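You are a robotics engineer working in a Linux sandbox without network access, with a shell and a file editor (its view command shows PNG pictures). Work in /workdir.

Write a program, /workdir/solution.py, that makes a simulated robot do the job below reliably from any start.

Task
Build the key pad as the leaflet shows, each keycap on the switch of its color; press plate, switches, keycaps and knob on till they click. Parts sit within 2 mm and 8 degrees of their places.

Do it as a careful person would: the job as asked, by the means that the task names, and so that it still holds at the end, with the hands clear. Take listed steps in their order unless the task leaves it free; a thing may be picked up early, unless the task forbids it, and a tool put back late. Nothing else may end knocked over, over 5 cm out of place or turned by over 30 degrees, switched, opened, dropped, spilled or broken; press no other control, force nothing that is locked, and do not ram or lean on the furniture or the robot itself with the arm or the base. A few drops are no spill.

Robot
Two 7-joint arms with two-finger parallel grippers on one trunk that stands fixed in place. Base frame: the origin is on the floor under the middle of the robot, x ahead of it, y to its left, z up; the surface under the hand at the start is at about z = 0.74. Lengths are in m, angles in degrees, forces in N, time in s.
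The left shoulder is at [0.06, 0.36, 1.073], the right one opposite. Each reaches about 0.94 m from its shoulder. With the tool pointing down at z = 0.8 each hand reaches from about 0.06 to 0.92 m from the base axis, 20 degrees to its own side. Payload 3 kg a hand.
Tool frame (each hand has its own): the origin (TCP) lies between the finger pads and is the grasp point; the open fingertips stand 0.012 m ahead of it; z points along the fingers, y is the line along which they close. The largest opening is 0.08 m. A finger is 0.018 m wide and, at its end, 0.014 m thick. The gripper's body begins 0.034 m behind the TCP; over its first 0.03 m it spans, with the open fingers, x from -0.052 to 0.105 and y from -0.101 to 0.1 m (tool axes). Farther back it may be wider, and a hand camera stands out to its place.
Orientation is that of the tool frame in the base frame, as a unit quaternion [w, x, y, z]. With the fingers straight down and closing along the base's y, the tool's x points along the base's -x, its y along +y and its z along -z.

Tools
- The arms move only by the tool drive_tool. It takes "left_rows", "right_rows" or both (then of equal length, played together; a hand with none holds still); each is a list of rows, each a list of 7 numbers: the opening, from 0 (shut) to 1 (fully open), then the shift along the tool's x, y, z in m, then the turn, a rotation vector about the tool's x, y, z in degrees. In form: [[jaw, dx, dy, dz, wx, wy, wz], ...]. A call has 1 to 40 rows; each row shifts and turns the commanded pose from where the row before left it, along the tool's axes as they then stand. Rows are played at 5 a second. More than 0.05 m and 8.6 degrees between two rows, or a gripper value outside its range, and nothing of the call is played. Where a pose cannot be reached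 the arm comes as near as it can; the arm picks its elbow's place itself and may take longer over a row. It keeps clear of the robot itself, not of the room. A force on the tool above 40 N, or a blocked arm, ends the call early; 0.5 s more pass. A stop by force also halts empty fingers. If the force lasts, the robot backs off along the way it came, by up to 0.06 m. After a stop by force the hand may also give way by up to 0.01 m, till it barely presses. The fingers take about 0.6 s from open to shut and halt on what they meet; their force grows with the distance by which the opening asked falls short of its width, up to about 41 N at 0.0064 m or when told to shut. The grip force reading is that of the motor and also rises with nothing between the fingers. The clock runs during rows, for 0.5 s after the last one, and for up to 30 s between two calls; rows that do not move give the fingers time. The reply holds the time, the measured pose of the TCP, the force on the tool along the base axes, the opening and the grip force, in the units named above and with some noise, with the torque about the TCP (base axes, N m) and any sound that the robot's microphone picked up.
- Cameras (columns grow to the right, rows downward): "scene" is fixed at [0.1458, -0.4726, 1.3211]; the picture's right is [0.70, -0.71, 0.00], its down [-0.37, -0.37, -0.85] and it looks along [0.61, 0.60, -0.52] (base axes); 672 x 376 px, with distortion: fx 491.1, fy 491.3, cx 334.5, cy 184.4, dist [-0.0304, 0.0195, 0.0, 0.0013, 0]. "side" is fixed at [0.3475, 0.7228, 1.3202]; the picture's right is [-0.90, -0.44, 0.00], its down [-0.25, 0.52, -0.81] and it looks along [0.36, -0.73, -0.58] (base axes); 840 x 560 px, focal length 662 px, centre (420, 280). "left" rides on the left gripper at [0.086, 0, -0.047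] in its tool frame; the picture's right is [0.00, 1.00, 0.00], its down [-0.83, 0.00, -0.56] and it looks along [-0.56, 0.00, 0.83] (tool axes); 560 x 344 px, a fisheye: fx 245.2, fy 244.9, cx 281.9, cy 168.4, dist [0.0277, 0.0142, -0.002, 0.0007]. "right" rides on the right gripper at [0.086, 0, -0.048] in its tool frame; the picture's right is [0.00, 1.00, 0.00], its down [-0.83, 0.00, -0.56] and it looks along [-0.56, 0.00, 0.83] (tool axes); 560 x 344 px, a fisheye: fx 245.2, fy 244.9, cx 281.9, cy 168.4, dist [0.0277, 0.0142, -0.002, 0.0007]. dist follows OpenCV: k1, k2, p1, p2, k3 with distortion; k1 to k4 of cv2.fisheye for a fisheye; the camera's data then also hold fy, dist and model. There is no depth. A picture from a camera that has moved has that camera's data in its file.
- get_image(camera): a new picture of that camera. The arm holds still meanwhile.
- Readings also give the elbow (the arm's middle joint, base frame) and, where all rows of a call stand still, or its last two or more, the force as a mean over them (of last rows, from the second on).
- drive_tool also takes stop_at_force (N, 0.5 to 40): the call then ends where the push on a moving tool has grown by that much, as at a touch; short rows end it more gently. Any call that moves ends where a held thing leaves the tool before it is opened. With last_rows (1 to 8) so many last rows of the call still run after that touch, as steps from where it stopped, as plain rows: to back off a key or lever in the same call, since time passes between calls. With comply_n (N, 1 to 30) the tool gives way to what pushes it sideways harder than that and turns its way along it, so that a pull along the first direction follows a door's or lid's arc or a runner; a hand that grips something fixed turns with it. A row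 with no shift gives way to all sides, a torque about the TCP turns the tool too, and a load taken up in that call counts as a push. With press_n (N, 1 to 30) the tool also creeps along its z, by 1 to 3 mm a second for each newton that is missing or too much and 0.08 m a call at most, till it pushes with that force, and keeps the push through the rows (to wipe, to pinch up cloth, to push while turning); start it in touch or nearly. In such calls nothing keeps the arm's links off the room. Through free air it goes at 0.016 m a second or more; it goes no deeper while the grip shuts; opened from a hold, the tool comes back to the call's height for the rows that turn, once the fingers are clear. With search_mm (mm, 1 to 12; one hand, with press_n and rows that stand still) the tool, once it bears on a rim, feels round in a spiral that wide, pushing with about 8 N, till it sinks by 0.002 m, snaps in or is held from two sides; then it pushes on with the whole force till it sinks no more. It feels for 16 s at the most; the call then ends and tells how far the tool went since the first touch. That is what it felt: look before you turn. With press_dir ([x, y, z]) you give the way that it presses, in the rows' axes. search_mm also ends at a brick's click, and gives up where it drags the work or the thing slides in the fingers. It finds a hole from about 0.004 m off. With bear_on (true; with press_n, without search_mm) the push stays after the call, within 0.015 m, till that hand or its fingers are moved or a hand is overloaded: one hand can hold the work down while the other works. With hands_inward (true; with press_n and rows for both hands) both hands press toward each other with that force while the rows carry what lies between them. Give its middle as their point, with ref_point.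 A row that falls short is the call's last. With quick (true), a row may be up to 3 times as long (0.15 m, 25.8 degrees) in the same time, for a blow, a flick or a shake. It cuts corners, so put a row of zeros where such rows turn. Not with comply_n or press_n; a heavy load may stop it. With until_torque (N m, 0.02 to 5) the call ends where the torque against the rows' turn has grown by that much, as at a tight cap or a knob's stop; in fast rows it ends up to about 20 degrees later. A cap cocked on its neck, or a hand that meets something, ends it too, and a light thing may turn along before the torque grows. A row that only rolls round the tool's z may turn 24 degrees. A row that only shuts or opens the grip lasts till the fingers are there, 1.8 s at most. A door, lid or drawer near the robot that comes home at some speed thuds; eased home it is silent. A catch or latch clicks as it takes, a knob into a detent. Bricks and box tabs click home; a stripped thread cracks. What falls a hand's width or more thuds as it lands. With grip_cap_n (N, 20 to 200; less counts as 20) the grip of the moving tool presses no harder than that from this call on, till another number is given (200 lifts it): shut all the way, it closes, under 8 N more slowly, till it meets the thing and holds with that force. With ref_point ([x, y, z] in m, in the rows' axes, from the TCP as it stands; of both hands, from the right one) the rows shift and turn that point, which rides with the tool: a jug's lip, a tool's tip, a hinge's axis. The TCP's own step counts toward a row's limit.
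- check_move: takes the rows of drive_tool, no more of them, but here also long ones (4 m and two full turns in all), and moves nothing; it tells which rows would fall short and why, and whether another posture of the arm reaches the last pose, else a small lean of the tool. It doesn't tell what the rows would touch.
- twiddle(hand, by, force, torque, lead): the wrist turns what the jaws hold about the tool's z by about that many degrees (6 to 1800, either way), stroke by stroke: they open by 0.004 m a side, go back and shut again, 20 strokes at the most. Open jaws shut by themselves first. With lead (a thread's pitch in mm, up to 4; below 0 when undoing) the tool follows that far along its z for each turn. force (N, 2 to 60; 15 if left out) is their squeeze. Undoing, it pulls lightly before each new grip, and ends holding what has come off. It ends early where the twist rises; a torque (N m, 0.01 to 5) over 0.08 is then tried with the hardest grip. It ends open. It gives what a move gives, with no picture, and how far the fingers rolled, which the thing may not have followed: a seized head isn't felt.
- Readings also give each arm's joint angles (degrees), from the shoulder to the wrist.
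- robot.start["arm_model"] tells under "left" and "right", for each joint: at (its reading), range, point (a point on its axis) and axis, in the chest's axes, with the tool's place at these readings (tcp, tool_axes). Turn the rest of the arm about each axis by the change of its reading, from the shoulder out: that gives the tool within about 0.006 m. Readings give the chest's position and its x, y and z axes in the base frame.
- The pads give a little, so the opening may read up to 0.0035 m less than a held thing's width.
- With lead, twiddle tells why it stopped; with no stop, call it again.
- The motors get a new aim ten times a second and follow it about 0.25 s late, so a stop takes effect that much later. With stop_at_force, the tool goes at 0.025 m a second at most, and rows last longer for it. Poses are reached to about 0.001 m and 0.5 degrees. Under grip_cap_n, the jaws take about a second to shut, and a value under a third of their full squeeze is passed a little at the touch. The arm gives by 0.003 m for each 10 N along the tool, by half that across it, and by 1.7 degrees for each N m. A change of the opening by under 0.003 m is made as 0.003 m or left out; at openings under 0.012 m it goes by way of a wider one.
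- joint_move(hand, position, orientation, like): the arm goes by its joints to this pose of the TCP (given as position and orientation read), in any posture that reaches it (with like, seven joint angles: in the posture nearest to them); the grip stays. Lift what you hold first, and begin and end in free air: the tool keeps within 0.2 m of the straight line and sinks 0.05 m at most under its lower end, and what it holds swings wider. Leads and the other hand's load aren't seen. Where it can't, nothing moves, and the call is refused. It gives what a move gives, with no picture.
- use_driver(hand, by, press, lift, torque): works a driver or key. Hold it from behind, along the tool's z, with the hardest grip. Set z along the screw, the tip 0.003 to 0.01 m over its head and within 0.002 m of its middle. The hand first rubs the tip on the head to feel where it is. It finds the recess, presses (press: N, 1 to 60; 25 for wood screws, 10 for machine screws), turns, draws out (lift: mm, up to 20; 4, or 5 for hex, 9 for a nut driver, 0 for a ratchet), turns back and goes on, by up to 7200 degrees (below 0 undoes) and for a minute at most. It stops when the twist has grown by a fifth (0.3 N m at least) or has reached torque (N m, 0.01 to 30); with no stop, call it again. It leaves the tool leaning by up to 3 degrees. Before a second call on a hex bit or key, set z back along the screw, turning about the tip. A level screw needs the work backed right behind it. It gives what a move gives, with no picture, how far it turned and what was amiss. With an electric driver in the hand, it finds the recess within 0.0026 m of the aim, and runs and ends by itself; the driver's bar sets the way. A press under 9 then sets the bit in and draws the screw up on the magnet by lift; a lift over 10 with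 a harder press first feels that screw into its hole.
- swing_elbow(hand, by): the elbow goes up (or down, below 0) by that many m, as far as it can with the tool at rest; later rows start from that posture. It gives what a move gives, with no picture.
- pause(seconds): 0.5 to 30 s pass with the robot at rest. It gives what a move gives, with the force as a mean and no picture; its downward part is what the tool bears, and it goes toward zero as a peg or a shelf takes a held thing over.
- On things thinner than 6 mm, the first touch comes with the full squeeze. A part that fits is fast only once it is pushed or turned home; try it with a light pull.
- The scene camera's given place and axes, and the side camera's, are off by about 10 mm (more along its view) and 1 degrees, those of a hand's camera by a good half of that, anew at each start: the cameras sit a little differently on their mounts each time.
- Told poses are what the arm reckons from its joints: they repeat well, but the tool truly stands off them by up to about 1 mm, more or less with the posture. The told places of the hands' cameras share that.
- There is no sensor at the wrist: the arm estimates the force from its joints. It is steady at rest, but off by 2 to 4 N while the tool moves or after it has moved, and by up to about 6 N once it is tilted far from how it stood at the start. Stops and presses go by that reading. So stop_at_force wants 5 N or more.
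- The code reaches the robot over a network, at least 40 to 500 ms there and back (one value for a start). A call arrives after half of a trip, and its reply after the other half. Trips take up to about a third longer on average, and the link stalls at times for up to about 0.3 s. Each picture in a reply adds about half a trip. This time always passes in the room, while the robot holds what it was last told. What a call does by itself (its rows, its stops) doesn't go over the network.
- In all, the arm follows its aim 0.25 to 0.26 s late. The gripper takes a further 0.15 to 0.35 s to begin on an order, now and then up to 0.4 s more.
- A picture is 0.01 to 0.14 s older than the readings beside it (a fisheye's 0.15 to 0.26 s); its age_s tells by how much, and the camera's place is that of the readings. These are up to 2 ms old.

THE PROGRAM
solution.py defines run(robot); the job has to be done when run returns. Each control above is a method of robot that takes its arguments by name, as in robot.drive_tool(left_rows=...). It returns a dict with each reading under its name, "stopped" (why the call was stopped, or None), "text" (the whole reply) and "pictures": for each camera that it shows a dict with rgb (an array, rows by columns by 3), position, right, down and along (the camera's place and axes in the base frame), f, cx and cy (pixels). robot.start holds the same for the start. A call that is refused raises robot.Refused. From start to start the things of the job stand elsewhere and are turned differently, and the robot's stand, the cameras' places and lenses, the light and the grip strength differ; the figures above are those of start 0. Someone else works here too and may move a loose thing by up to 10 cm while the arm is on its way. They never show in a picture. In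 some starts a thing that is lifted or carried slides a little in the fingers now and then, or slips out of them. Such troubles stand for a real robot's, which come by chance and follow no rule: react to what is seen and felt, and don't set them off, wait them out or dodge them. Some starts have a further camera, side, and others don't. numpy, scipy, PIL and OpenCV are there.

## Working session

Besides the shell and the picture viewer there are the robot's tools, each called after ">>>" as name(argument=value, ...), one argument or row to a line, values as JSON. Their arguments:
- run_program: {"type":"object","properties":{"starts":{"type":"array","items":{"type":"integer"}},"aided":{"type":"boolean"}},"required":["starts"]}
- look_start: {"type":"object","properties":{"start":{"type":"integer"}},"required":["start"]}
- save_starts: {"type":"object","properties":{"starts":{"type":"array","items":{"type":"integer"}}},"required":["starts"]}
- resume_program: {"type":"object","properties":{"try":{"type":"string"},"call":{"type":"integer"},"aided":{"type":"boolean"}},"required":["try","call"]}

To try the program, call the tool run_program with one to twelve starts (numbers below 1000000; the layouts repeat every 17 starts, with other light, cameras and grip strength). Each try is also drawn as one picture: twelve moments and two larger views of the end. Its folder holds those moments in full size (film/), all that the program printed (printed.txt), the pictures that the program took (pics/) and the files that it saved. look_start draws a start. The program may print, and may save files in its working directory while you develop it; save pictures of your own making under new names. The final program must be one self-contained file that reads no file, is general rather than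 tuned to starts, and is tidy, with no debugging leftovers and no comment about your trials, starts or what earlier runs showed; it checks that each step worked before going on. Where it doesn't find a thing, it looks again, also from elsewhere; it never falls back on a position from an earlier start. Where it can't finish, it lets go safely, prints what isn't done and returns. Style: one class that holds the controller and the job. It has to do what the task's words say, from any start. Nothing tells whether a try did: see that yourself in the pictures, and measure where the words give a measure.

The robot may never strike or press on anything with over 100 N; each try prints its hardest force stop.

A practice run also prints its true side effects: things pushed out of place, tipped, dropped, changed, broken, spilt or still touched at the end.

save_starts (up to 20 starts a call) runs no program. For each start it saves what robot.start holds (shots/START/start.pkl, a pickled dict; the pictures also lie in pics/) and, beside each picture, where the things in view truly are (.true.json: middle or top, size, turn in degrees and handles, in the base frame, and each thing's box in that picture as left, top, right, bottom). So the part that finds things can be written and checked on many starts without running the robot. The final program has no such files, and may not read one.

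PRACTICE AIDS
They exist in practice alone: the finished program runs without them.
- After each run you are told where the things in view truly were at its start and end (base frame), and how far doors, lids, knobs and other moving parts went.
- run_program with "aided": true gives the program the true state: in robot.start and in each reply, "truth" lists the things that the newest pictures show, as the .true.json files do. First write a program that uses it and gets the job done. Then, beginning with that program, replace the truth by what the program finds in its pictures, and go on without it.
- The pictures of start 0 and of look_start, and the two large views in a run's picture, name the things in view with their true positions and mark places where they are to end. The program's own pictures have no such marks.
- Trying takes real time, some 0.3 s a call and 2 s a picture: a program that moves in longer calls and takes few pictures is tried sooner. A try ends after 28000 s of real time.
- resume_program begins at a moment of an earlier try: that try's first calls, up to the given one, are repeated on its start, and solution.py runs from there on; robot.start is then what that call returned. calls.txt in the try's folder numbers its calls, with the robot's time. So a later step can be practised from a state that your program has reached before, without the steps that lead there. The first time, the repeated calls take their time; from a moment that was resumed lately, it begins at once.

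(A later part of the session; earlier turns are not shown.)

```bash
cd /workdir && cat src/g_grasp.py src/h_job.py src/z_run.py
```

```text
    # ------------------------------------------------------------------------ planning

    def seat_of(self, part):
        """The pose in which a part has to end."""
        pad = self.things[self.pad]
        height = FITS[part.kind].seat - (FITS["plate"].seat if self.pad == "plate" else 0)
        place = KEYS[self.colours.index(part.colour)] if part.colour else SHAFT * (part.kind == "knob")
        return placed(body(part.kind, place + height * UP, colour=part.colour), pad)

    def roll_for(self, part):
        """How far a keycap has to be rolled for the inner finger to clear the cap across from it."""
        if part.kind != "keycap":
            return 0
        across = KEYS[self.colours.index(part.colour)] * [1, -1, 1]
        capped = any(other.kind == "keycap" and norm((other.p - across)[:2]) < MM for other in self.things[self.pad].load)
        return ROLL * np.sign(across[1]) * capped

    def seat_pose(self, held):
        """The builder's pose at which what it holds is in its seat, or None if it has none."""
        seat, obstacles, poses = self.seat_of(held), self.obstacles(held.name), []
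        hand, seat.R = relative(body("tool", 0 * UP), held), seat.R @ rot("x", self.roll_for(held))
        for swing in {"board": [0], "plate": [0], "knob": range(0, 360, 10)}.get(held.kind, range(0, 360, 90)):
            pose = placed(hand, body("seat", seat.p, seat.R @ rot("z", swing)))
            if abs(pose.R[:, 1] @ seat.R[:, 1]) > 0.99 and self.in_reach(self.builder, pose, obstacles, STRETCH + 0.008):
                poses.append(pose)
        return min(poses, key=lambda pose: abs(posture(self.builder, pose).twist - self.builder.twist.mean()), default=None)

    def can_work_on(self, pad, stretch=STRETCH):
        """Whether the builder can get at all the seats of the pad."""
        obstacles = self.obstacles(self.pad)
        return all(any(self.in_reach(self.builder, placed(body("tool", seat + 45 * MM * UP, R), pad), obstacles, stretch)
                       for R in (rot("x", ROLL * (seat[1] < 0)) @ pointing(swing) for swing in (0, 180)))
                   for seat in [*KEYS, SHAFT])

    def plan_grip(self, name, arms):
        """The best way for one of the arms to take a part, or None. If it is square, the builder can fit the part."""
        part, obstacles, around = self.things[name], self.obstacles(name), self.obstacles(name, "table")
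        best, floor = None, self.things["table"].p[2] + 0.6 * MM * (part.kind in HEART)
        options = [(grip.cost + 20 * (not grip.square or arm is not self.builder), grip, arm)
                   for grip, arm in product(grips_of(part), arms)]
        for least, grip, arm in sorted(options, key=lambda option: option[0]):
            if best and least >= best.cost:
                break
            pose, square = body("tool", grip.p, grip.R), grip.square and arm is self.builder
            if norm(pose.p - arm.length * pose.R[:, 2] - arm.shoulder) > STRETCH + arm.offset:
                continue
            for play, toll in ((4 * MM, 0), (2.5 * MM, 1), (1.5 * MM, 3)):
                fingers = finger_boxes(pose, grip.width - 2 * MM, grip.span + 2 * play)
                room = clearance(fingers, around, 2.5 * MM)
                cost = least + toll + (2.5 - room / MM) * 2
                if room < 0.6 * MM or lowest(fingers) < floor or (best and cost >= best.cost):
                    continue
                stand = posture(arm, pose)
                cost += abs(stand.twist - arm.twist.mean()) / 100 + 30 * max(stand.stretch - 0.66, 0) + 12 * sum(
                    norm(bad.p - pose.p) < 4 * MM and abs(bad.R[:, 1] @ pose.R[:, 1]) > 0.97 for bad in self.bad_grips)
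                if not self.in_reach(arm, pose, obstacles) or (square and not self.seat_pose(relative(part, pose))):
                    break
                if not best or cost < best.cost:
                    best = copy(grip)
                    best.arm, best.pose, best.square, best.cost, best.span = arm, pose, square, cost, grip.span + 2 * play
        return best

    def plan_drop(self):
        """The pose at which to set down what is held: upright, on a free place where the builder can take it."""
        held, obstacles, around = self.arm.held, self.obstacles(), self.obstacles("table")
        tool, pad, level = self.tool(), self.things[self.pad], self.things["table"].p[2]
        places = [np.array([x, y, level]) for x in np.arange(0.42, 0.8, 0.012) for y in np.arange(-0.55, 0.55, 0.012)]
        places = [place for place in places if norm((place - self.builder.shoulder)[:2]) < 0.745]
        places.sort(key=lambda place: norm(place - tool.p) + norm(place - pad.p) / 2)
        room = np.array([27, 27, 15] if held.kind in HEART else [50, 50, 15]) * MM
        free = (place for place in places if clearance([(place + 15 * MM * UP, np.eye(3), room)], around) > 0)
        places, yaw = [place for place, _ in zip(free, range(400))], yaw_and_lean(tool.R)[0]
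        for lean, place, swing in product(rightings(held)[:16:3], places, (0, 30, -30, 60, -60, 90, -90, 135, -135, 180)):
            pose = body("tool", 0 * UP, pointing(yaw + swing) @ rot("y", lean))
            pose.p = place - placed(held, pose).p
            pose.p[2] += level + 0.5 * MM - lowest(self.front_boxes(pose, 12 * MM))
            again = (body("tool", place + 15 * MM * UP, pointing(yaw)) for yaw in range(0, 360, 30))
            if (has_room(placed(held, pose), around) and clearance(self.front_boxes(pose, 12 * MM), around) > 5 * MM
                    and self.in_reach(self.arm, pose, obstacles, STRETCH - 0.005)
                    and sum(self.in_reach(self.builder, grip, obstacles) for grip in again) >= 6):
                return pose
        raise RuntimeError("there is no free place to set it down")

    def plan_drag(self, name, suits):
        """Where to put the fingers and which way to go to slide a thing to a place that suits, or None."""
        thing, around, obstacles = self.things[name], self.obstacles(name, "table"), self.obstacles(name)
        small, options = thing.kind in HEART, []
        middle, R, half = boxes_of(thing)[0]
        top = middle + (np.abs(R[2]) @ half - 2 * MM if small else half[2]) * UP
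        least = min(clearance(boxes_of(raised(thing, 3 * MM)), around), 0) - 2 * MM
        for angle in range(0, 360, 15):
            way = (rot("z", yaw_of(R)) if small else R) @ rot("z", angle)[:, 0]
            way[2] = max(way[2], 0)
            for distance in np.arange(1, 40) * 4 * MM:
                moved = body(thing.kind, thing.p + way * distance, R)
                if clearance(boxes_of(raised(moved, 3 * MM)), around) < least or way[2] * distance > 12 * MM:
                    break
                if distance > 15 * MM and suits(moved):
                    options.append((distance * self.chance.uniform(1, 2), way, distance))
                    break
        outward = np.cross(unit((top - self.arm.shoulder) * [1, 1, 0]), UP)
        for lean, (_, way, distance) in product((0, 12, 22), sorted(options, key=lambda option: option[0])):
            spots = [(top, (x, y, 0)) for x in (0, 5, -5) for y in (7, -7, 11, -11)]
            if name == "base":
                spots = [(thing.p + post + 23.5 * MM * UP, (0, 0, 0)) for post in sorted(POSTS @ R.T, key=lambda post: -post @ way)]
            for (spot, offset), swing in product(spots, (0, 180, 90, 270)):
                pose = body("tool", spot, pointing(heading(way) + swing, np.radians(lean) * outward))
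                pose.p += pose.R @ offset * MM
                pose.p -= TIP * pose.R[:, 2]
                pose.p[2] += spot[2] - lowest(finger_boxes(pose, 0, 0))
                path = [body("tool", pose.p + way * step, pose.R) for step in np.linspace(0, distance, 6)]
                if all(self.in_reach(self.arm, step, obstacles) and clearance(
                        finger_boxes(step, 0, PINCH * (name == "base")), around) > 0.5 * MM for step in path):
                    return pose, way * distance * [1, 1, 0]
        return None

    # ------------------------------------------------------------------------ handling

    def lower(self, goal):
        """Feels its way down to a pose; gives how far above it the hand has stayed."""
        for _ in range(2):
            before = self.tool().p[2]
            if not self.go(goal, 2 * MM, stop_at_force=7) or before - self.tool().p[2] < 1 * MM:
                break
        return self.tool().p[2] - goal.p[2]

    def pick(self, name, grip, views):
        """Takes a part and lifts it."""
        part = self.things[name]
        hand = relative(grip.pose, part)
        self.arm.jaw = grip.span / OPENING
        self.travel(raised(grip.pose, 32 * MM))
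        last = self.look()
        check = copy(part)
        fit([check], [last], (2, 2, 0.3, 0, 0, 1), self.others(name))
        if check.score < 0.4 and part.kind in HEART:
            raise RuntimeError(f"the {name} is not where it was")
        fit([part], views + [last], (1, 1, 1, 0, 0, 2), self.others(name), (3, 2, 1.5))
        pose = placed(hand, part)
        self.bad_grips.append(pose)
        self.misses += 1
        self.settle(raised(pose, 12 * MM))
        standing = part.kind in HEART and tilt_of(part.R) < 5
        height = lowest(finger_boxes(pose, 0, 0)) - part.p[2]
        deeper = height + 3 * MM if standing else grip.deeper
        touch = self.lower(raised(pose, -deeper)) - deeper
        if touch > 1.5 * MM:
            raise RuntimeError(f"a finger has met something beside the {name}")
        if standing:
            error = (touch + height) * (abs(touch + height) < 2.2 * MM)
            part.p[2] += error
            self.settle(raised(pose, error))
        self.set_jaw(grip.width - SQUEEZE, 6)
        if not self.arm.jaw * OPENING + MM < self.width() < grip.width + 1.5 * MM:
            self.set_jaw(grip.span)
            raise RuntimeError(f"the fingers have not taken hold of the {name}")
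        self.bad_grips, self.misses = [], 0
        self.arm.held = gripped(self.things.pop(name), self.tool(), grip.middle)
        self.arm.held.chances = grip.square * (2 if part.kind in HEART else 4)
        self.shift(24 * MM * UP, step=6 * MM)
        self.set_jaw(0, 3)
        if self.width() < 0.6 * grip.width:
            self.note_loss()

    def drag(self, name, suits):
        """Slides a part by its top, or the base by a post, to a place that suits; tells whether there is one."""
        plan = self.plan_drag(name, suits)
        if not plan:
            return False
        pose, way = plan
        self.arm.jaw = PINCH / OPENING * (name == "base")
        self.travel(raised(pose, 30 * MM), rest=6)
        if name == "base":
            self.lower(pose)
            self.set_jaw(0)
            self.shift(way + MM * UP, step=4 * MM, stop_at_force=15)
            self.set_jaw(PINCH)
        else:
            self.lower(raised(pose, -4 * MM))
            self.shift(way, step=3 * MM, press_n=5, press_dir=(-UP @ pose.R).tolist())
        self.shift(35 * MM * UP, step=7 * MM)
        self.things[name].p += way
        return True

    def move_base(self, away_from=None):
        """Slides the base to a place where the builder can work on it, well away from a part that lies against it."""
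        self.use(self.builder)
        yaw, around = heading(self.things["base"].p - self.arm.shoulder), self.obstacles("base", "table")
        if away_from or self.sight("base", (10, 0, 120), yaw) and not self.can_work_on(self.things["base"]):
            if not self.drag("base", lambda base: self.can_work_on(base, STRETCH - 0.01) and (
                    clearance(boxes_of(base), stack(boxes_of(away_from)), 0.1) > 50 * MM if away_from
                    else clearance(boxes_of(base), around) > 10 * MM)):
                raise RuntimeError("there is no better place for the base")
            self.locate("base", yaw)

    def make_room(self, name):
        """Frees a part that the fingers can't get at: by taking a neighbour away, or by sliding it or the base."""
        part, around = self.things[name], self.obstacles(name, "table")
        near = [other for other in self.things.values() if other.kind in HEART and other.name != name
                and norm(other.p - part.p) < 0.06 and self.plan_grip(other.name, self.arms)]
        if near and name == self.todo[0]:
            self.take(min(near, key=lambda other: norm(other.p - part.p)).name)
        elif not self.drag(name, lambda moved: has_room(moved, around)):
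            if self.pad != "base":
                raise RuntimeError(f"there is no way to take hold of the {name}")
            self.move_base(part)

    def take(self, name):
        """Looks at a part and picks it up; if there is no room for the fingers, it makes room."""
        part, planned = self.things[name], self.plan_grip(name, self.arms)
        self.engage(planned.arm if planned else min(self.arms, key=lambda arm: norm(arm.shoulder - part.p)))
        yaw = yaw_and_lean(planned.pose.R)[0] if planned else heading(part.p - self.arm.shoulder)
        self.arm.jaw = 0.45 if part.kind in HEART else 1.0
        views = self.inspect(name, yaw) if part.kind in HEART else self.locate(name, yaw)
        if not views:
            return self.hunt(name)
        if name == self.todo[0] and part.kind != "switch" and self.arm is self.builder and self.is_seated(name, views):
            return self.finish(name)
        grip, best = self.plan_grip(name, [self.arm]), self.plan_grip(name, self.arms)
        if self.misses > 2 or not planned and not best:
            self.misses = 0
            self.make_room(name)
        elif grip and (grip.square or grip.cost < best.cost + 8):
            self.pick(name, grip, views)

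    def release(self, play=5 * MM):
        """Opens the fingers a little and draws them up; the part stays."""
        part, self.arm.held = placed(self.arm.held, self.tool()), None
        self.set_jaw(self.width() + play, 4)
        self.shift(28 * MM * UP, step=7 * MM)
        return part

    def set_down(self):
        pose = self.plan_drop()
        self.travel(raised(pose, 10 * MM))
        self.lower(pose)
        part = self.release(11 * MM)
        self.things[part.name] = part

    def push(self, seated):
        """Presses straight down toward a pose until there is a click, then eases off; tells whether it came."""
        self.play([], 2)
        start, idle, clicks, total = self.tool().p, self.force(), self.clicks, np.zeros(3)
        while self.clicks == clicks and total[2] > -0.045 and self.tool().p[2] > seated.p[2] - 4 * MM:
            step = np.r_[np.round((self.force() - idle)[:2] / 4), -2 if norm(self.force()) < 33 else -1] * MM
            total += step
            if self.shift(step):
                return self.clicks > clicks
        self.shift(self.tool().p - start - total, step=4 * MM)
        return self.clicks > clicks

    def press(self, part):
        """Presses a part home with the shut fingertips on its top; tells whether it has clicked."""
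        seat, top = self.seat_of(part), BULK[part.kind][0][1][2] * MM
        swings = (pointing(yaw_of(seat.R) + swing) for swing in (0, 180))
        pose = min((body("tool", seat.p + (top + TIP) * UP, R) for R in swings), key=lambda pose: norm(
            turn_of(pose.R.T @ self.tool().R)))
        self.arm.jaw = 0
        self.travel(raised(pose, 20 * MM), rest=6)
        self.settle(raised(pose, (4 + 10 * (part.kind == "knob")) * MM))
        self.lower(raised(pose, 1 * MM))
        clicked = self.push(pose)
        self.shift(28 * MM * UP, step=7 * MM)
        return clicked

    def feel_in(self, pose, sizes, unsure):
        """Lowers the held part into its seat, and rubs it lightly round where it catches or may have caught on a rim."""
        clicks, depth = self.clicks, pose.p[2] + sizes.caught - 3 * MM
        self.settle(raised(pose, sizes.clear))
        for count, radius in enumerate((1, 1, 2, 2, 1, 0)):
            stopped = self.shift((depth - self.tool().p[2]) * UP, step=2 * MM, stop_at_force=7)
            tool = self.tool()
            ease = 0 if stopped else round(tool.p[2] - depth, 3)
            sunk = self.clicks > clicks or tool.p[2] - pose.p[2] < sizes.caught and count >= unsure
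            if sunk or not radius:
                break
            circle = [(0, 0), *np.round(ring(0 * UP, radius * 1.1, 0, 8 * radius)[0][:, :2], 3), (radius * MM, 0), (0, 0)]
            self.play([body("tool", tool.p + [x, y, ease - MM], tool.R) for x, y in circle], 1)
        if ease:
            self.shift(ease * UP)
        if not sunk:
            raise RuntimeError(f"the {self.arm.held.name} doesn't go in")

    def check_hold(self, view):
        """Measures how the part lies in the fingers, as it may have slid."""
        held, view = self.arm.held, Record(**{**vars(view), "blocks": blinds(view.tool, self.width())})
        tries = [placed(body(held.kind, held.p + [x * MM, 0, 0], held.R, held.colour), view.tool)
                 for x in (0, -3, 3, -6, 6, -9, 9, -12, 12)]
        for part in tries:
            fit([part], [view], (1.5, 1.5, 1.5, 4, 4, 2), (), (8, 5, 3, 2, 1.5))
        part = max(tries, key=lambda part: part.score)
        seen = relative(part, view.tool)
        if held.kind not in HEART:
            if part.score < 0.7:
                raise RuntimeError(f"it is not plain to see how the {held.name} is held")
            held.p, held.R = seen.p, seen.R
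        return seen, part.score

    def aim(self):
        pose = self.seat_pose(self.arm.held)
        if not pose:
            raise RuntimeError(f"the seat of the {self.arm.held.name} is out of reach")
        return pose

    def line_up(self):
        """Brings the held part over its seat and looks at both; gives the hand's pose with the part seated."""
        for again in range(3):
            pose, views = self.aim(), []
            if self.pad == "base" or again:
                side = np.sign((pose.p - self.tool().p) @ pose.R[:, 1]) * (-1) ** again
                views = [self.sight(self.pad, (10, 100 * side, 65), yaw_and_lean(pose.R)[0])]
            self.travel(raised(self.aim(), 35 * MM))
            views.append(self.look())
            self.check_hold(views[-1])
            if self.track(self.pad, views):
                return self.aim()
        raise RuntimeError("the pad is not where it was")

    def is_seated(self, name, views):
        """Whether the views show that a part lies in its seat, pressed home or not."""
        part, small = self.things[name], self.things[name].kind in HEART
        if norm(part.p - self.seat_of(part).p) > 15 * MM or small and not self.track(self.pad, views):
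            return False
        off = relative(part, self.seat_of(part))
        if not small:
            return off.p[2] < FITS[name].caught and tilt_of(part.R) < 1.1 + 0.7 * (name == "plate") and abs(yaw_of(off.R)) < 8
        return (norm(off.p[:2]) < 2 * MM and off.p[2] < FITS[part.kind].caught + 0.8 * MM and tilt_of(off.R) < 12
                and (name == "knob" or abs(wrap(yaw_of(off.R), 90)) < 8))

    def note_fitted(self, name):
        """From now on a part belongs to the pad."""
        seat, pad = self.seat_of(self.things.pop(name)), self.things[self.pad]
        if name == "plate":
            seat.load = [relative(part, seat) for part in with_load(self.things.pop("base"))]
            self.things[name], self.pad = seat, name
        else:
            pad.load = pad.load + [relative(seat, pad)]
        self.todo.remove(name)

    def finish(self, name):
        """Presses home a part that lies in its seat. The board only lies on the posts."""
        part, pad = self.things[name], self.things[self.pad]
        if part.kind not in HEART:
            pad.p, pad.R = np.r_[part.p[:2], pad.p[2]], rot("z", yaw_of(part.R))
        if name != "board" and not self.press(part):
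            raise RuntimeError(f"the {name} doesn't click in")
        self.note_fitted(name)

    def insert(self):
        """Puts the held part into its seat. If it doesn't click in from the fingers, it is left lying there."""
        held, clicks = self.arm.held, self.clicks
        held.chances -= 1
        pose, rolled = self.line_up(), bool(self.roll_for(held))
        self.feel_in(pose, FITS[held.kind], rolled)
        if held.kind in HEART and not rolled and self.clicks == clicks and not self.push(pose) and held.kind == "switch":
            raise RuntimeError(f"the {held.name} doesn't click in")
        self.things[held.name] = self.release(3.4 * MM if held.colour else 6 * MM)
        if self.clicks > clicks:
            self.note_fitted(held.name)
        elif rolled:
            self.things[held.name].R = self.seat_of(held).R

    # ------------------------------------------------------------------------ the job

    def prepare(self):
        """The builder gets to know its camera, the large parts with their tray, and the table's height."""
        views, name = self.calibrate("plate"), self.arm.name + " tray"
        trays = [body("tray", self.things[name].p, self.things[name].R @ rot("z", swing)) for swing in (0, 90)]
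        for tray in trays:
            fit([tray], views, (15, 15, 3, 0.3, 0.3, 4), self.others(name), (24, 16, 12, 8, 5, 3, 2))
        self.things[name] = max(trays, key=lambda tray: tray.score)
        self.things[name].load = [body("ribs", 0 * UP)]
        self.locate("base", heading(self.things["base"].p - self.arm.shoulder))
        self.arm.level = self.things["table"].p[2] = self.things["base"].p[2]

    def orient(self):
        """The base is the same both ways round: the way that suits the arm better is taken."""
        base, costs = self.things["base"], []
        for _ in range(2):
            base.R = base.R @ rot("z", 180)
            grips = [self.plan_grip(name, self.arms) for name in ("board", "plate")]
            costs.append((sum(grip.cost if grip else 100 for grip in grips) + 60 * (not self.can_work_on(base)), base.R))
        base.R = min(costs, key=lambda cost: cost[0])[1]

    def advance(self, name):
        """Makes the next step toward fitting a part: finding, taking, moving or righting it, putting it in."""
        held = self.arm.held
        if held and held.name == name and held.chances:
            self.insert()
        elif held:
            self.set_down()
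        elif self.pad == "base" and not self.can_work_on(self.things["base"], STRETCH + 0.006):
            self.move_base()
        elif name in self.things:
            self.take(name)
        else:
            self.hunt(name)

    def recover(self):
        """Draws the hand up if it is near something."""
        if not self.is_free(self.tool(), self.obstacles(), 1):
            self.shift(25 * MM * UP, step=6 * MM)

    def attempt(self, step, *details):
        """Makes a step; tells whether it went well."""
        try:
            step(*details)
            return True
        except (RuntimeError, self.robot.Refused) as trouble:
            print(f"Trouble: {trouble}.")
            if step != self.recover:
                self.attempt(self.recover)
            return False

    def build(self):
        """Follows the leaflet's steps for as long as they succeed."""
        self.attempt(self.survey)
        for step in (self.prepare, self.read_leaflet):
            if not any(self.attempt(step) for _ in range(3)):
                return
        self.orient()
        self.todo = ["board", "plate"] + [f"{colour} {kind}" for kind in TAPERS for colour in self.colours] + ["knob"]
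        for name in list(self.todo):
            for _ in range(PATIENCE):
                self.attempt(self.advance, name)
                if name not in self.todo:
                    break
            else:
                return

    def leave(self):
        """Sets down what is still held, clears the hand away and says how the job stands."""
        if self.arm.held:
            self.attempt(self.set_down)
        self.attempt(self.park)
        print("Not done: " + ", ".join(self.todo) + "." if self.todo else "The key pad is built.")


def run(robot):
    builder = KeyPadBuilder(robot)
    builder.build()
    builder.leave()
```

```bash
cd /workdir && cat dev/logged.py dev/tl.py dev/mkres.py dev/tr.sh dev/ed.py dev/x20.py dev/fake.py; ls dev runs; df -h . | tail -1
```

```text
import pickle,time,traceback,functools
np.set_printoptions(suppress=True,linewidth=170,precision=2)
def tbody(t):
    n=t['name'];p=np.array(t['centre'],float);R=rot('z',t['yaw'])
    if n=='switch plate': p[2]=t['foot_top_z'][1];return body('plate',p,R)
    if n=='pad circuit board': p[2]-=.0098;return body('board',p,R)
    p[2]=t['foot_top_z'][0]
    if n=='pad base': return body('base',p,R)
    if n=='volume knob': return body('knob',p,R)
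    return body(n.split()[1],p,R,n.split()[0])
def show(b,tag=''): print('  ',tag,b.name,b.p*1e3,'yaw %.1f tilt %.1f score %.2f'%(yaw_of(b.R),tilt_of(b.R),b.score),flush=True)
class Spy:
    def __init__(s,robot,owner): s.r=robot;s.o=owner;s.start=robot.start;s.Refused=robot.Refused;s.n=0
    def __getattr__(s,k):
        def f(**kw):
            r=getattr(s.r,k)(**kw);s.n+=1;s.o.note(r);return r
        return f
class Logged(KeyPadBuilder):
    def __init__(s,robot):
        s.log=[];s.truth={};s.tag='';s.lines=[];s.depth=0;super().__init__(Spy(robot,s));s.note(robot.start)
    def note(s,r):
        for t in r.get('truth',[]) or []: s.truth[tbody(t).name]=t
    def say(s,*a):
        s.lines.append('%4d %4d %5.0f '%(s.robot.n,len(s.log),s.readings['t'])+'  '*s.depth+' '.join(map(str,a)))
    def state(s): return pickle.loads(pickle.dumps(dict(things=s.things,held=s.arm.held,pad=s.pad,colours=s.colours,todo=s.todo,arms={a.name:(a.mount,a.level,a.jaw) for a in s.arms},builder=s.builder.name,arm=s.arm.name,readings={k:v for k,v in s.readings.items() if k!='pictures'})))
    def look(s):
        r=s.call('get_image',camera=s.arm.name);pic=r['pictures'][s.arm.name]
        s.log.append(dict(tag=s.tag,picture=pic,tool=s.tool(),width=s.width(),mount=s.arm.mount.copy(),truth=dict(s.truth),t=s.readings['t'],call=s.robot.n,**s.state()))
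        return s.hand_view(pic)
    def play(s,poses,rest,**kw):
        try: return super().play(poses,rest,**kw)
        finally:
            r=s.readings;h=[l[:40] for l in r['text'].splitlines() if l.startswith('heard')]
            s.say('.',s.arm.name[0],len(poses),s.tool().p*1e3,'F',s.force().round(1),'w%.1f'%(s.width()*1e3),h or '',(r['stopped'] or '')[:60])
    def attempt(s,step,*a):
        import io,contextlib
        with contextlib.redirect_stdout(io.StringIO()) as o: r=super().attempt(step,*a)
        o=o.getvalue()
        if step!=s.recover:
            s.same=s.same+1 if o and o==s.last else 0;s.last=o
        if o and not s.same: print(s.robot.n,o.replace('Trouble: the ','').strip())
        if s.same>5: raise KeyError('repeats')
        return r
    same=0;last=''
    def save(s):
        for k in range(0,max(len(s.log),1),40): pickle.dump(dict(log=s.log[k:k+40],mounts={a.name:a.mount for a in s.arms}),open('log%02d.pkl'%(k//40),'wb'))
        open('trace.txt','w').write('\n'.join(s.lines)+'\n')
def brief(x):
    if isinstance(x,Record) and hasattr(x,'kind'): return '<%s %s y%.1f t%.1f s%.2f>'%(x.name,x.p*1e3,yaw_of(x.R),tilt_of(x.R),x.score)
    if isinstance(x,Record) and hasattr(x,'span'): return '<grip %s sq%d c%.1f o%.1f %s y%.0f l%.0f>'%(x.arm.name,x.square,x.cost,x.span*1e3,x.pose.p*1e3,yaw_and_lean(x.pose.R)[0],180-tilt_of(x.pose.R))
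    if isinstance(x,Record): return getattr(x,'name','<>')
    if isinstance(x,(list,tuple)): return '['+', '.join(map(brief,x))+']'
    if callable(x): return 'f'
    if isinstance(x,float): return '%.4g'%x
    if isinstance(x,np.ndarray): return str(x*1e3)
    return str(x)
def traced(name):
    f=getattr(KeyPadBuilder,name)
    def g(s,*a,**k):
        quiet=name in('plan_grip','plan_drop','track','match','check_hold','scan','is_seated','plan_drag')
        if not quiet: s.say('>',name,brief(a));s.tag=name
        s.depth+=1;t0=time.process_time()
        try: r=f(s,*a,**k)
        except Exception as e: s.depth-=1;s.say('!',name,repr(e));raise
        s.depth-=1;extra=''
        if name in('track','locate','calibrate'): extra=brief(s.things[a[0]])
        if name=='calibrate': extra+=' mount %s %s'%(s.arm.mount[:3]*1e3,np.degrees(s.arm.mount[3:]))
        if name=='scan': extra=''.join('\n'+' '*24+brief(s.things[n])+(' true %s t%d'%((tbody(s.truth[n]).p-s.things[n].p)*1e3,s.truth[n]['tilt']) if n in s.truth else '') for n in r)
        if name in('pick','check_hold'):
            h=s.arm.held;extra=brief(h)
            if name=='check_hold' and h.name in s.truth: extra+=' true %s t%d'%((tbody(s.truth[h.name]).p-s.tool().p)@s.tool().R*1e3,s.truth[h.name]['tilt'])
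        if quiet or extra or r is not None: s.say('<',name,a[0] if quiet and a and isinstance(a[0],str) else '',brief(r) if name not in('scan','locate','calibrate','inspect') else '',extra,'(%.1fs)'%(time.process_time()-t0))
        return r
    return g
for _n in 'survey match track locate calibrate read_leaflet scan inspect hunt plan_grip plan_drop pick take set_down push press feel_in check_hold line_up insert is_seated drag plan_drag move_base make_room finish recover review'.split():
    if hasattr(KeyPadBuilder,_n): setattr(Logged,_n,traced(_n))
"""dev helpers: load the sources, draw overlays"""
import sys,pickle,glob,json,time
sys.path.insert(0,'/workdir/dev')
from mont import mont
open('/workdir/v/all.py','w').write(''.join(open(_f).read() for _f in sorted(glob.glob('/workdir/src/[a-y]_*.py'))));exec(compile(''.join(open(_f).read() for _f in sorted(glob.glob('/workdir/src/[a-y]_*.py'))),'/workdir/v/all.py','exec'))
np.set_printoptions(suppress=True,linewidth=170,precision=3)
def logview(e,mount=None):
    tag,h,r=e[:3];v=make_view(r['pictures'][h])
    if mount is not None:set_mount(v,mount)
    if h+'_position' in r:
        q=r[h+'_orientation'];v.tool=body('tool',r[h+'_position'],Rotation.from_quat([q[1],q[2],q[3],q[0]]).as_matrix())
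        v.blocks=blinds(v.tool,r[h+'_gripper_width'])
    return v
def overlay(v,things,k=4,size=None,reach=1.5,gamma=.7):
    things=things if isinstance(things,list) else [things]
    im=cv2.resize((255*v.rgb**gamma).astype(np.uint8),None,fx=k,fy=k,interpolation=cv2.INTER_CUBIC)
    for t in things:
        P,n,q,w=observe(t,v,reach);uv=project(v,P@t.R.T+t.p)
        for a,b,c,m in zip(uv,q,w,n):
            good=abs((a-b)@m)<.8 and c>.2
            cv2.circle(im,tuple(np.round((a+.5)*k-.5).astype(int).tolist()),1,(0,255,255) if good else (255,0,255),-1)
    if size:
        u=(project(v,things[0].p+things[0].R@UP*.007)*k).astype(int);s=int(size*k//2)
        im=np.pad(im,((s,s),(s,s),(0,0)));u=np.clip(u,0,[im.shape[1]-2*s,im.shape[0]-2*s]);im=im[u[1]:u[1]+2*s,u[0]:u[0]+2*s]
    return np.ascontiguousarray(im)
def tbody(t):
    n=t['name'];p=np.array(t['centre'],float);R=rot('z',t['yaw'])
    if n=='switch plate': p[2]=t['foot_top_z'][1];return body('plate',p,R)
    if n=='pad circuit board': p[2]-=.0098;return body('board',p,R)
    p[2]=t['foot_top_z'][0]
    if n=='pad base': return body('base',p,R)
    if n=='volume knob': return body('knob',p,R)
    return body(n.split()[1],p,R,n.split()[0])
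M3=np.array([-4.899e-3,-1.869e-3,5.58e-3,*np.radians([-0.304,0.303,-0.637])])
def rect(v,c,size,cell,z,g=.7):
    n=(np.array(size)/cell).astype(int);X,Y=np.meshgrid(c[0]+(np.arange(n[0])-n[0]/2)*cell,c[1]-(np.arange(n[1])-n[1]/2)*cell)
    uv=project(v,np.dstack([X,Y,X*0+z]));return (255*np.clip(sample(v.rgb,uv),0,1)**g*in_picture(v,uv)[...,None]).astype(np.uint8)
def truths(files):
    T={}
    for f in files:
        for t in json.load(open(f))['things']: T[t['name']]=t
    return T
def start(i):
    s=pickle.load(open(f'/workdir/shots/{i}/start.pkl','rb'));V={}
    for c,p in s['pictures'].items():
        V[c]=logview(('',c,s)) if c in('left','right') else make_view(p)
    return s,V,truths(glob.glob(f'/workdir/shots/{i}/pics/*.true.json'))
def load(run,part=slice(None)):
    Ds=[pickle.load(open(f,'rb')) for f in sorted(glob.glob(f'/workdir/runs/{run}/log*.pkl'))];D=Ds[0];V=[]
    for e in [e for d in Ds for e in d['log']][part]:
        v=make_view(e['picture']);set_mount(v,D['mounts'][e['arm']]);v.tool=e['tool'];v.blocks=blinds(v.tool,e['width'])+(boxes_of(placed(e['held'],v.tool)) if e['held'] else []);v.e=e;v.tag=e['tag'];V.append(v)
    return V
def u8(v): return (v.rgb*255).astype(np.uint8)
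RGB=dict(red=(255,0,0),yellow=(200,180,0),blue=(0,80,255),green=(0,150,0),orange=(255,130,0),purple=(150,0,200),k=(0,0,0),gray=(130,130,130),cyan=(0,220,220))
class Plot:
    def __init__(s,n=380,lim=1):
        s.n=n;s.lim=lim;s.im=np.full((n,n,3),235,np.uint8)
        for r in(.25,.5,.75,1):cv2.circle(s.im,(n//2,n//2),int(r*n/2/lim),(200,200,200))
        for a in range(0,360,30):cv2.line(s.im,(n//2,n//2),(int(n/2*(1+np.cos(np.radians(a)))),int(n/2*(1+np.sin(np.radians(a))))),(200,200,200))
    def scatter(s,x,y,c,**k):
        for a,b in zip(x,y):cv2.circle(s.im,(int(s.n/2*(1+a/s.lim)),int(s.n/2*(1-b/s.lim))),1,RGB[c],-1)
def grid(ims,cols,name):
    h=max(i.shape[0] for i in ims);w=max(i.shape[1] for i in ims);rows=-(-len(ims)//cols);o=np.zeros((rows*h,cols*w,3),np.uint8)
    for k,i in enumerate(ims):o[k//cols*h:k//cols*h+i.shape[0],k%cols*w:k%cols*w+i.shape[1]]=i if i.ndim==3 else i[...,None]
    cv2.imwrite('/workdir/v/'+name+'.png',o[...,::-1])
"""mkres.py run picture-index|c<call> script.py : builds solution.py that restores the logged state; prints the call to resume from"""
import sys,pickle,base64,subprocess,zlib
run,k,script=sys.argv[1:4]
import glob
L=[e for f in sorted(glob.glob(f'/workdir/runs/{run}/log*.pkl')) for e in pickle.load(open(f,'rb'))['log']]
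e=[x for x in L if x['call']<=int(k[1:])][-1] if k[0]=='c' else L[int(k)]
st={a:e.get(a) for a in 'things held pad colours todo arms builder arm'.split()}
open('/workdir/v/state.py','w').write('''
STATE=%r
def restore(robot):
    import base64,zlib
    e=pickle.loads(zlib.decompress(base64.b64decode(STATE)));s=Logged(robot)
    s.things=e['things'];s.pad=e['pad'];s.colours=e['colours'];s.todo=e['todo']
    for a in s.arms:
        a.mount[:],a.level,a.jaw=e['arms'][a.name]
        if a.name==e['builder']: s.builder=a
        else: s.helper=a
    for a in s.arms:
        s.arm=a;s.look()
    s.arm=[a for a in s.arms if a.name==e['arm']][0];s.arm.held=e['held']
    return s
def run(robot):
    s=restore(robot)
    try: script(s)
    except Exception: traceback.print_exc(limit=-3)
    finally: s.save();print('calls',s.robot.n,'todo',s.todo[:2])
'''%base64.b64encode(zlib.compress(pickle.dumps(st))).decode())
subprocess.run(['/workdir/mk.sh','/workdir/v/state.py',script]);print('call',e['call'],'t',e['t'],e['tag'])
#!/bin/bash
# tr.sh run [from-call] [lines] [m]  (m: with motion lines)
f=/workdir/runs/$1/trace.txt
awk -v a=${2:-0} '{ if ($1 ~ /^[0-9]+$/) on=($1>=a); if (on) print }' $f | if [ -z "$4" ]; then grep -v ' \. [lr] '; else cat; fi | grep -v '< plan_grip' | sed -E 's/ +/ /g' | cut -c1-190 | head -${3:-40}
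def sub(f,a,b):
    f={'a':'src/a_geom.py','b':'src/b_search.py','c':'src/c_parts.py','d':'src/d_space.py','e':'src/e_move.py','f':'src/f_look.py','g':'src/g_grasp.py','h':'src/h_job.py','L':'dev/logged.py'}.get(f,f)
    f='/workdir/'+f;s=open(f).read();assert s.count(a)==1,(f,a,s.count(a));open(f,'w').write(s.replace(a,b))
def between(f,a,b,new):
    f={'a':'src/a_geom.py','b':'src/b_search.py','c':'src/c_parts.py','d':'src/d_space.py','e':'src/e_move.py','f':'src/f_look.py','g':'src/g_grasp.py','h':'src/h_job.py','L':'dev/logged.py'}.get(f,f)
    f='/workdir/'+f;s=open(f).read();i=s.index(a);j=s.index(b,i+1) if b else len(s);open(f,'w').write(s[:i]+new+s[j:])
def run(robot):
    s=Logged(robot)
    try: s.build();s.leave()
    except KeyError as e: print('ABORT',e) if 'repeats' in str(e) else traceback.print_exc(limit=-3)
    except Exception: traceback.print_exc(limit=-3)
    finally: s.save();print('calls',s.robot.n,'pictures',len(s.log),'t',s.readings['t'],'todo',s.todo[:1])
"""A stand-in robot that only follows rows: for dry runs of the planning."""
from tl import *
class Fake:
    Refused=KeyError
    def __init__(s,i): s.start=pickle.load(open(f'/workdir/shots/{i}/start.pkl','rb'));s.r=dict(s.start);s.r['t']=0;s.calls=0
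    def drive_tool(s,**kw):
        s.r=dict(s.r);s.calls+=1
        for h in('left','right'):
            if h+'_rows' not in kw: continue
            q=s.r[h+'_orientation'];R=Rotation.from_quat([*q[1:],q[0]]).as_matrix();p=np.array(s.r[h+'_position'])
            assert 1<=len(kw[h+'_rows'])<=40
            for row in kw[h+'_rows']:
                assert norm(np.array(row[1:4]))<=.05 and norm(np.array(row[4:]))<=8.6,row
                p=p+R@row[1:4];R=R@turn(np.radians(row[4:]));s.r['t']+=.2
            q=Rotation.from_matrix(R).as_quat();s.r[h+'_position']=p;s.r[h+'_orientation']=[q[3],*q[:3]];s.r[h+'_gripper_width']=row[0]*.08
        s.r['text']='';s.r['stopped']=None;return s.r
dev:
ba.py
ba2.py
ba3.py
cam.py
ed.py
fake.py
fit0.py
lf.py
logged.py
mkres.py
mont.py
shape.py
shape2.py
sp.py
t_b.py
t_b2.py
t_cal.py
t_cal2.py
t_cal3.py
t_col.py
t_hand.py
t_ik.py
t_mask.py
t_parts.py
t_parts2.py
t_plan.py
t_search.py
t_search2.py
t_tray.py
tl.py
tr.sh
x1.py
x10.py
x11.py
x12.py
x13.py
x14.py
x15.py
x16.py
x17.py
x18.py
x2.py
x20.py
x21.py
x22.py
x23.py
x3.py
x4.py
x5.py
x6.py
x7.py
x8.py
x8h.py
x9.py
x_base.py
xlib.py

runs:
002_start1
003_start3
004_start3
005_start3
006_start3
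007_start3
008_start3
009_start3
010_start3
011_start3
012_start3
013_start3
014_start3
015_start3
016_start3
017_start3
018_start3
019_start3
020_start3
021_start1
021_start10
021_start15
021_start16
021_start4
021_start7
022_start0
022_start5
023_start0
023_start5
024_start0
024_start4
024_start7
025_start4
026_start4
027_start0
027_start4
028_start0
028_start4
029_start0
029_start4
029_start9
030_start4
031_start4
032_start4
033_start1
033_start11
033_start2
033_start6
033_start8
033_start9
034_start2
034_start4
034_start8
/dev/vda        252G  3.0G   79G   4% /
```

```bash
cd /workdir && for r in 033_start8 033_start9 033_start1 033_start2 033_start6 033_start11; do echo == $r; grep -n -E 'calibrate|match .* tray|track .* tray' runs/$r/trace.txt | sed -E 's/ +/ /g' | cut -c1-200 | head -12; done; cat dev/t_cal3.py
```

```text
== 033_start8
3: 1 0 8 > calibrate [plate]
13: 17 8 33 < calibrate <plate [ 698.92 -353.63 757.94] y93.6 t0.0 s1.00> mount [ 5.57 3.48 -8.2 ] [-0.38 0.42 0.13] (1.3s)
136: 92 28 179 < track left tray True <tray [660.31 43.83 738.74] y-0.0 t0.1 s1.00> (0.0s)
155: 96 30 210 < track left tray True <tray [660.11 43.64 738.72] y0.0 t0.1 s1.00> (0.0s)
201: 122 32 265 > calibrate [left tray]
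203: 124 33 270 < match left tray <tray [703.34 39. 716.46] y90.4 t0.2 s1.00> (0.1s)
205: 126 34 272 < match left tray <tray [696.22 39.66 720.04] y90.4 t0.3 s0.85> (0.1s)
213: 140 41 294 ! calibrate RuntimeError("the views of the left tray don't agree")
218: 140 41 294 > calibrate [left tray]
220: 142 42 301 < match left tray <tray [697.8 39.69 719.54] y90.4 t0.3 s0.84> (0.1s)
228: 156 49 322 ! calibrate RuntimeError("the views of the left tray don't agree")
233: 156 49 322 > calibrate [left tray]
== 033_start9
3: 1 0 8 > calibrate [plate]
13: 17 8 34 < calibrate <plate [ 758.04 -416.7 758.9 ] y88.9 t0.1 s1.00> mount [-0.98 5.62 3.74] [-0.4 -0.29 0.22] (1.3s)
138: 94 28 195 < track left tray True <tray [710.03 -5.74 739.85] y-0.1 t0.1 s0.97> (0.0s)
157: 98 30 226 < track left tray True <tray [709.85 -5.78 739.61] y-0.1 t0.1 s0.96> (0.0s)
202: 122 32 282 > calibrate [left tray]
204: 124 33 287 < match left tray <tray [746.88 -5.72 717.06] y90.2 t0.8 s0.78> (0.1s)
206: 126 34 289 < match left tray <tray [743.33 -6.92 719.92] y90.2 t0.9 s0.81> (0.1s)
214: 140 41 312 ! calibrate RuntimeError("the views of the left tray don't agree")
219: 140 41 312 > calibrate [left tray]
221: 142 42 319 < match left tray <tray [743.66 -6.89 719.55] y90.2 t0.9 s0.80> (0.1s)
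229: 156 49 342 ! calibrate RuntimeError("the views of the left tray don't agree")
234: 156 49 342 > calibrate [left tray]
== 033_start1
3: 1 0 8 > calibrate [plate]
13: 17 8 33 < calibrate <plate [ 745.25 -330.84 758.3 ] y85.5 t0.1 s1.00> mount [-3.45 1.72 -3.98] [-0.07 -0.39 -0.02] (1.3s)
142: 98 28 182 < track left tray True <tray [710.1 93.96 739.09] y-0.1 t0.1 s0.98> (0.0s)
160: 99 28 214 > calibrate [left tray]
162: 101 29 219 < match left tray <tray [753.99 85.16 716.57] y90.1 t0.6 s1.00> (0.2s)
164: 103 30 221 < match left tray <tray [747.3 86.9 720.55] y90.2 t0.8 s0.87> (0.1s)
172: 117 37 243 ! calibrate RuntimeError("the views of the left tray don't agree")
177: 117 37 243 > calibrate [left tray]
179: 119 38 250 < match left tray <tray [748.56 86.79 719.55] y90.2 t0.8 s0.85> (0.1s)
187: 133 45 271 < calibrate <tray [709.81 95.21 740.04] y-180.0 t0.1 s0.96> mount [ 2.84 -5.7 -1.15] [-0.38 0.32 0.48] (1.6s)
188: 133 45 271 < track left tray True <tray [709.81 95.21 740.04] y-180.0 t0.1 s0.96> (0.1s)
206: 137 47 309 < track left tray True <tray [709.97 94.99 739.92] y-179.9 t0.1 s0.92> (0.0s)
== 033_start2
3: 1 0 8 > calibrate [plate]
13: 17 8 35 < calibrate <plate [639.65 327.67 758.94] y-91.3 t0.1 s1.00> mount [-0.23 -5.17 -4.07] [ 0.35 -0.43 -0.07] (1.3s)
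158: 101 31 200 < track right tray True <tray [689.42 -95.79 739.86] y-0.0 t0.1 s0.94> (0.0s)
174: 102 31 236 > calibrate [right tray]
176: 104 32 241 < match right tray <tray [735.05 -85.44 718.39] y90.3 t1.0 s0.96> (0.1s)
178: 106 33 243 < match right tray <tray [728.1 -87.87 722.33] y90.3 t1.0 s0.88> (0.1s)
186: 120 40 267 < calibrate <tray [690.54 -94.49 738.92] y-180.0 t0.0 s0.94> mount [ 0.75 -6.59 1.62] [-0.35 -1.11 -0.26] (1.8s)
187: 120 40 267 < track right tray True <tray [690.54 -94.49 738.92] y-180.0 t0.0 s0.94> (0.1s)
205: 124 42 304 < track right tray True <tray [690.62 -94.44 739. ] y-179.9 t0.1 s0.98> (0.0s)
231: 140 45 352 < track right tray True <tray [689.52 -96.9 739.85] y-180.0 t0.0 s0.89> (0.0s)
272: 166 49 411 < track right tray True <tray [689.1 -96.02 739.5 ] y180.0 t0.1 s0.97> (0.0s)
318: 194 53 475 < track right tray True <tray [690.5 -94.54 739.09] y-180.0 t0.1 s1.00> (0.0s)
== 033_start6
3: 1 0 7 > calibrate [plate]
13: 17 8 30 < calibrate <plate [ 757.8 -317.6 758.25] y97.1 t0.1 s1.00> mount [ 3.59 -0.41 -2.08] [-0.49 -0.12 0.18] (1.3s)
212: 124 35 251 > calibrate [left tray]
214: 126 36 256 < match left tray <tray [747.25 94.53 721.92] y89.9 t0.0 s0.97> (0.1s)
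216: 128 37 258 < match left tray <tray [741.34 94.28 724.69] y89.9 t0.1 s0.86> (0.1s)
224: 142 44 277 < calibrate <tray [709.05 94.75 739.89] y-180.0 t0.2 s0.97> mount [-2.17 -0.09 7.74] [ 0.2 0.24 -0.03] (1.6s)
225: 142 44 277 < track left tray True <tray [709.06 94.75 739.89] y180.0 t0.2 s0.97> (0.1s)
242: 148 47 319 < track left tray True <tray [709.2 94.8 739.69] y180.0 t0.2 s1.00> (0.0s)
261: 152 49 350 < track left tray True <tray [709.08 94.65 739.65] y180.0 t0.1 s0.95> (0.0s)
== 033_start11
3: 1 0 8 > calibrate [plate]
13: 17 8 31 < calibrate <plate [ 757.93 -299.79 757.98] y89.9 t0.0 s1.00> mount [-1.67 6.52 8.82] [-0.46 0.27 -0.53] (1.3s)
135: 91 28 153 < track left tray True <tray [709.3 94.58 738.74] y179.8 t0.1 s1.00> (0.0s)
152: 92 28 182 > calibrate [left tray]
154: 94 29 186 < match left tray <tray [752.48 90.75 717.11] y89.2 t0.3 s1.00> (0.1s)
156: 96 30 188 < match left tray <tray [746.13 92.52 720.89] y89.2 t0.5 s0.87> (0.1s)
164: 110 37 207 < calibrate <tray [710.26 95.42 739.77] y-179.9 t0.1 s0.94> mount [-1.27 -2.44 1.98] [-0.21 0.56 -0.68] (1.8s)
165: 110 37 207 < track left tray True <tray [710.26 95.42 739.77] y-179.9 t0.1 s0.95> (0.1s)
183: 114 39 242 < track left tray True <tray [710.16 95.08 739.47] y-180.0 t0.1 s0.93> (0.0s)
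from tl import *
V=load('023_start5');m=V[0].e['mount'].copy();m=V[8].e['mount'].copy()
print(m[:3]*1e3,np.degrees(m[3:]))
T=V[16].e['things'];plate=copy(T['plate']);base=copy(T['base'])
for v in V[15:17]: v.blocks=v.blocks+boxes_of(placed(v.e['held'],v.tool))
for v in V: set_mount(v,m)
# joint
def joint(pairs,m):
    things=[p[0] for p in pairs]
    fit(things,sum([p[1] for p in pairs],[]),(8,8,8,3,3,4),(),(8,5,3,2,1.5),m)
for k in (6,7,15,16):
    b=copy(base);fit([b],[V[k]],(3,3,3,1,1,2));print(k,b.p*1e3,yaw_of(b.R),b.score,V[k].tool.p*1e3,yaw_of(V[k].tool.R))
b=copy(base);p=copy(plate)
fit([p,b],V[:8]+V[15:17],(8,8,8,3,3,4),(),(8,5,3,2,1.5),m)
print(m[:3]*1e3,np.degrees(m[3:]),p.score,b.score,p.p*1e3,yaw_of(p.R),b.p*1e3,yaw_of(b.R))
for k in (6,7,15,16):
    b=copy(base);fit([b],[V[k]],(3,3,3,1,1,2));print(k,b.p*1e3,yaw_of(b.R),b.score)
print({k:(t['centre'],t['yaw']) for k,t in V[16].e['truth'].items() if k in('base','plate')})
```

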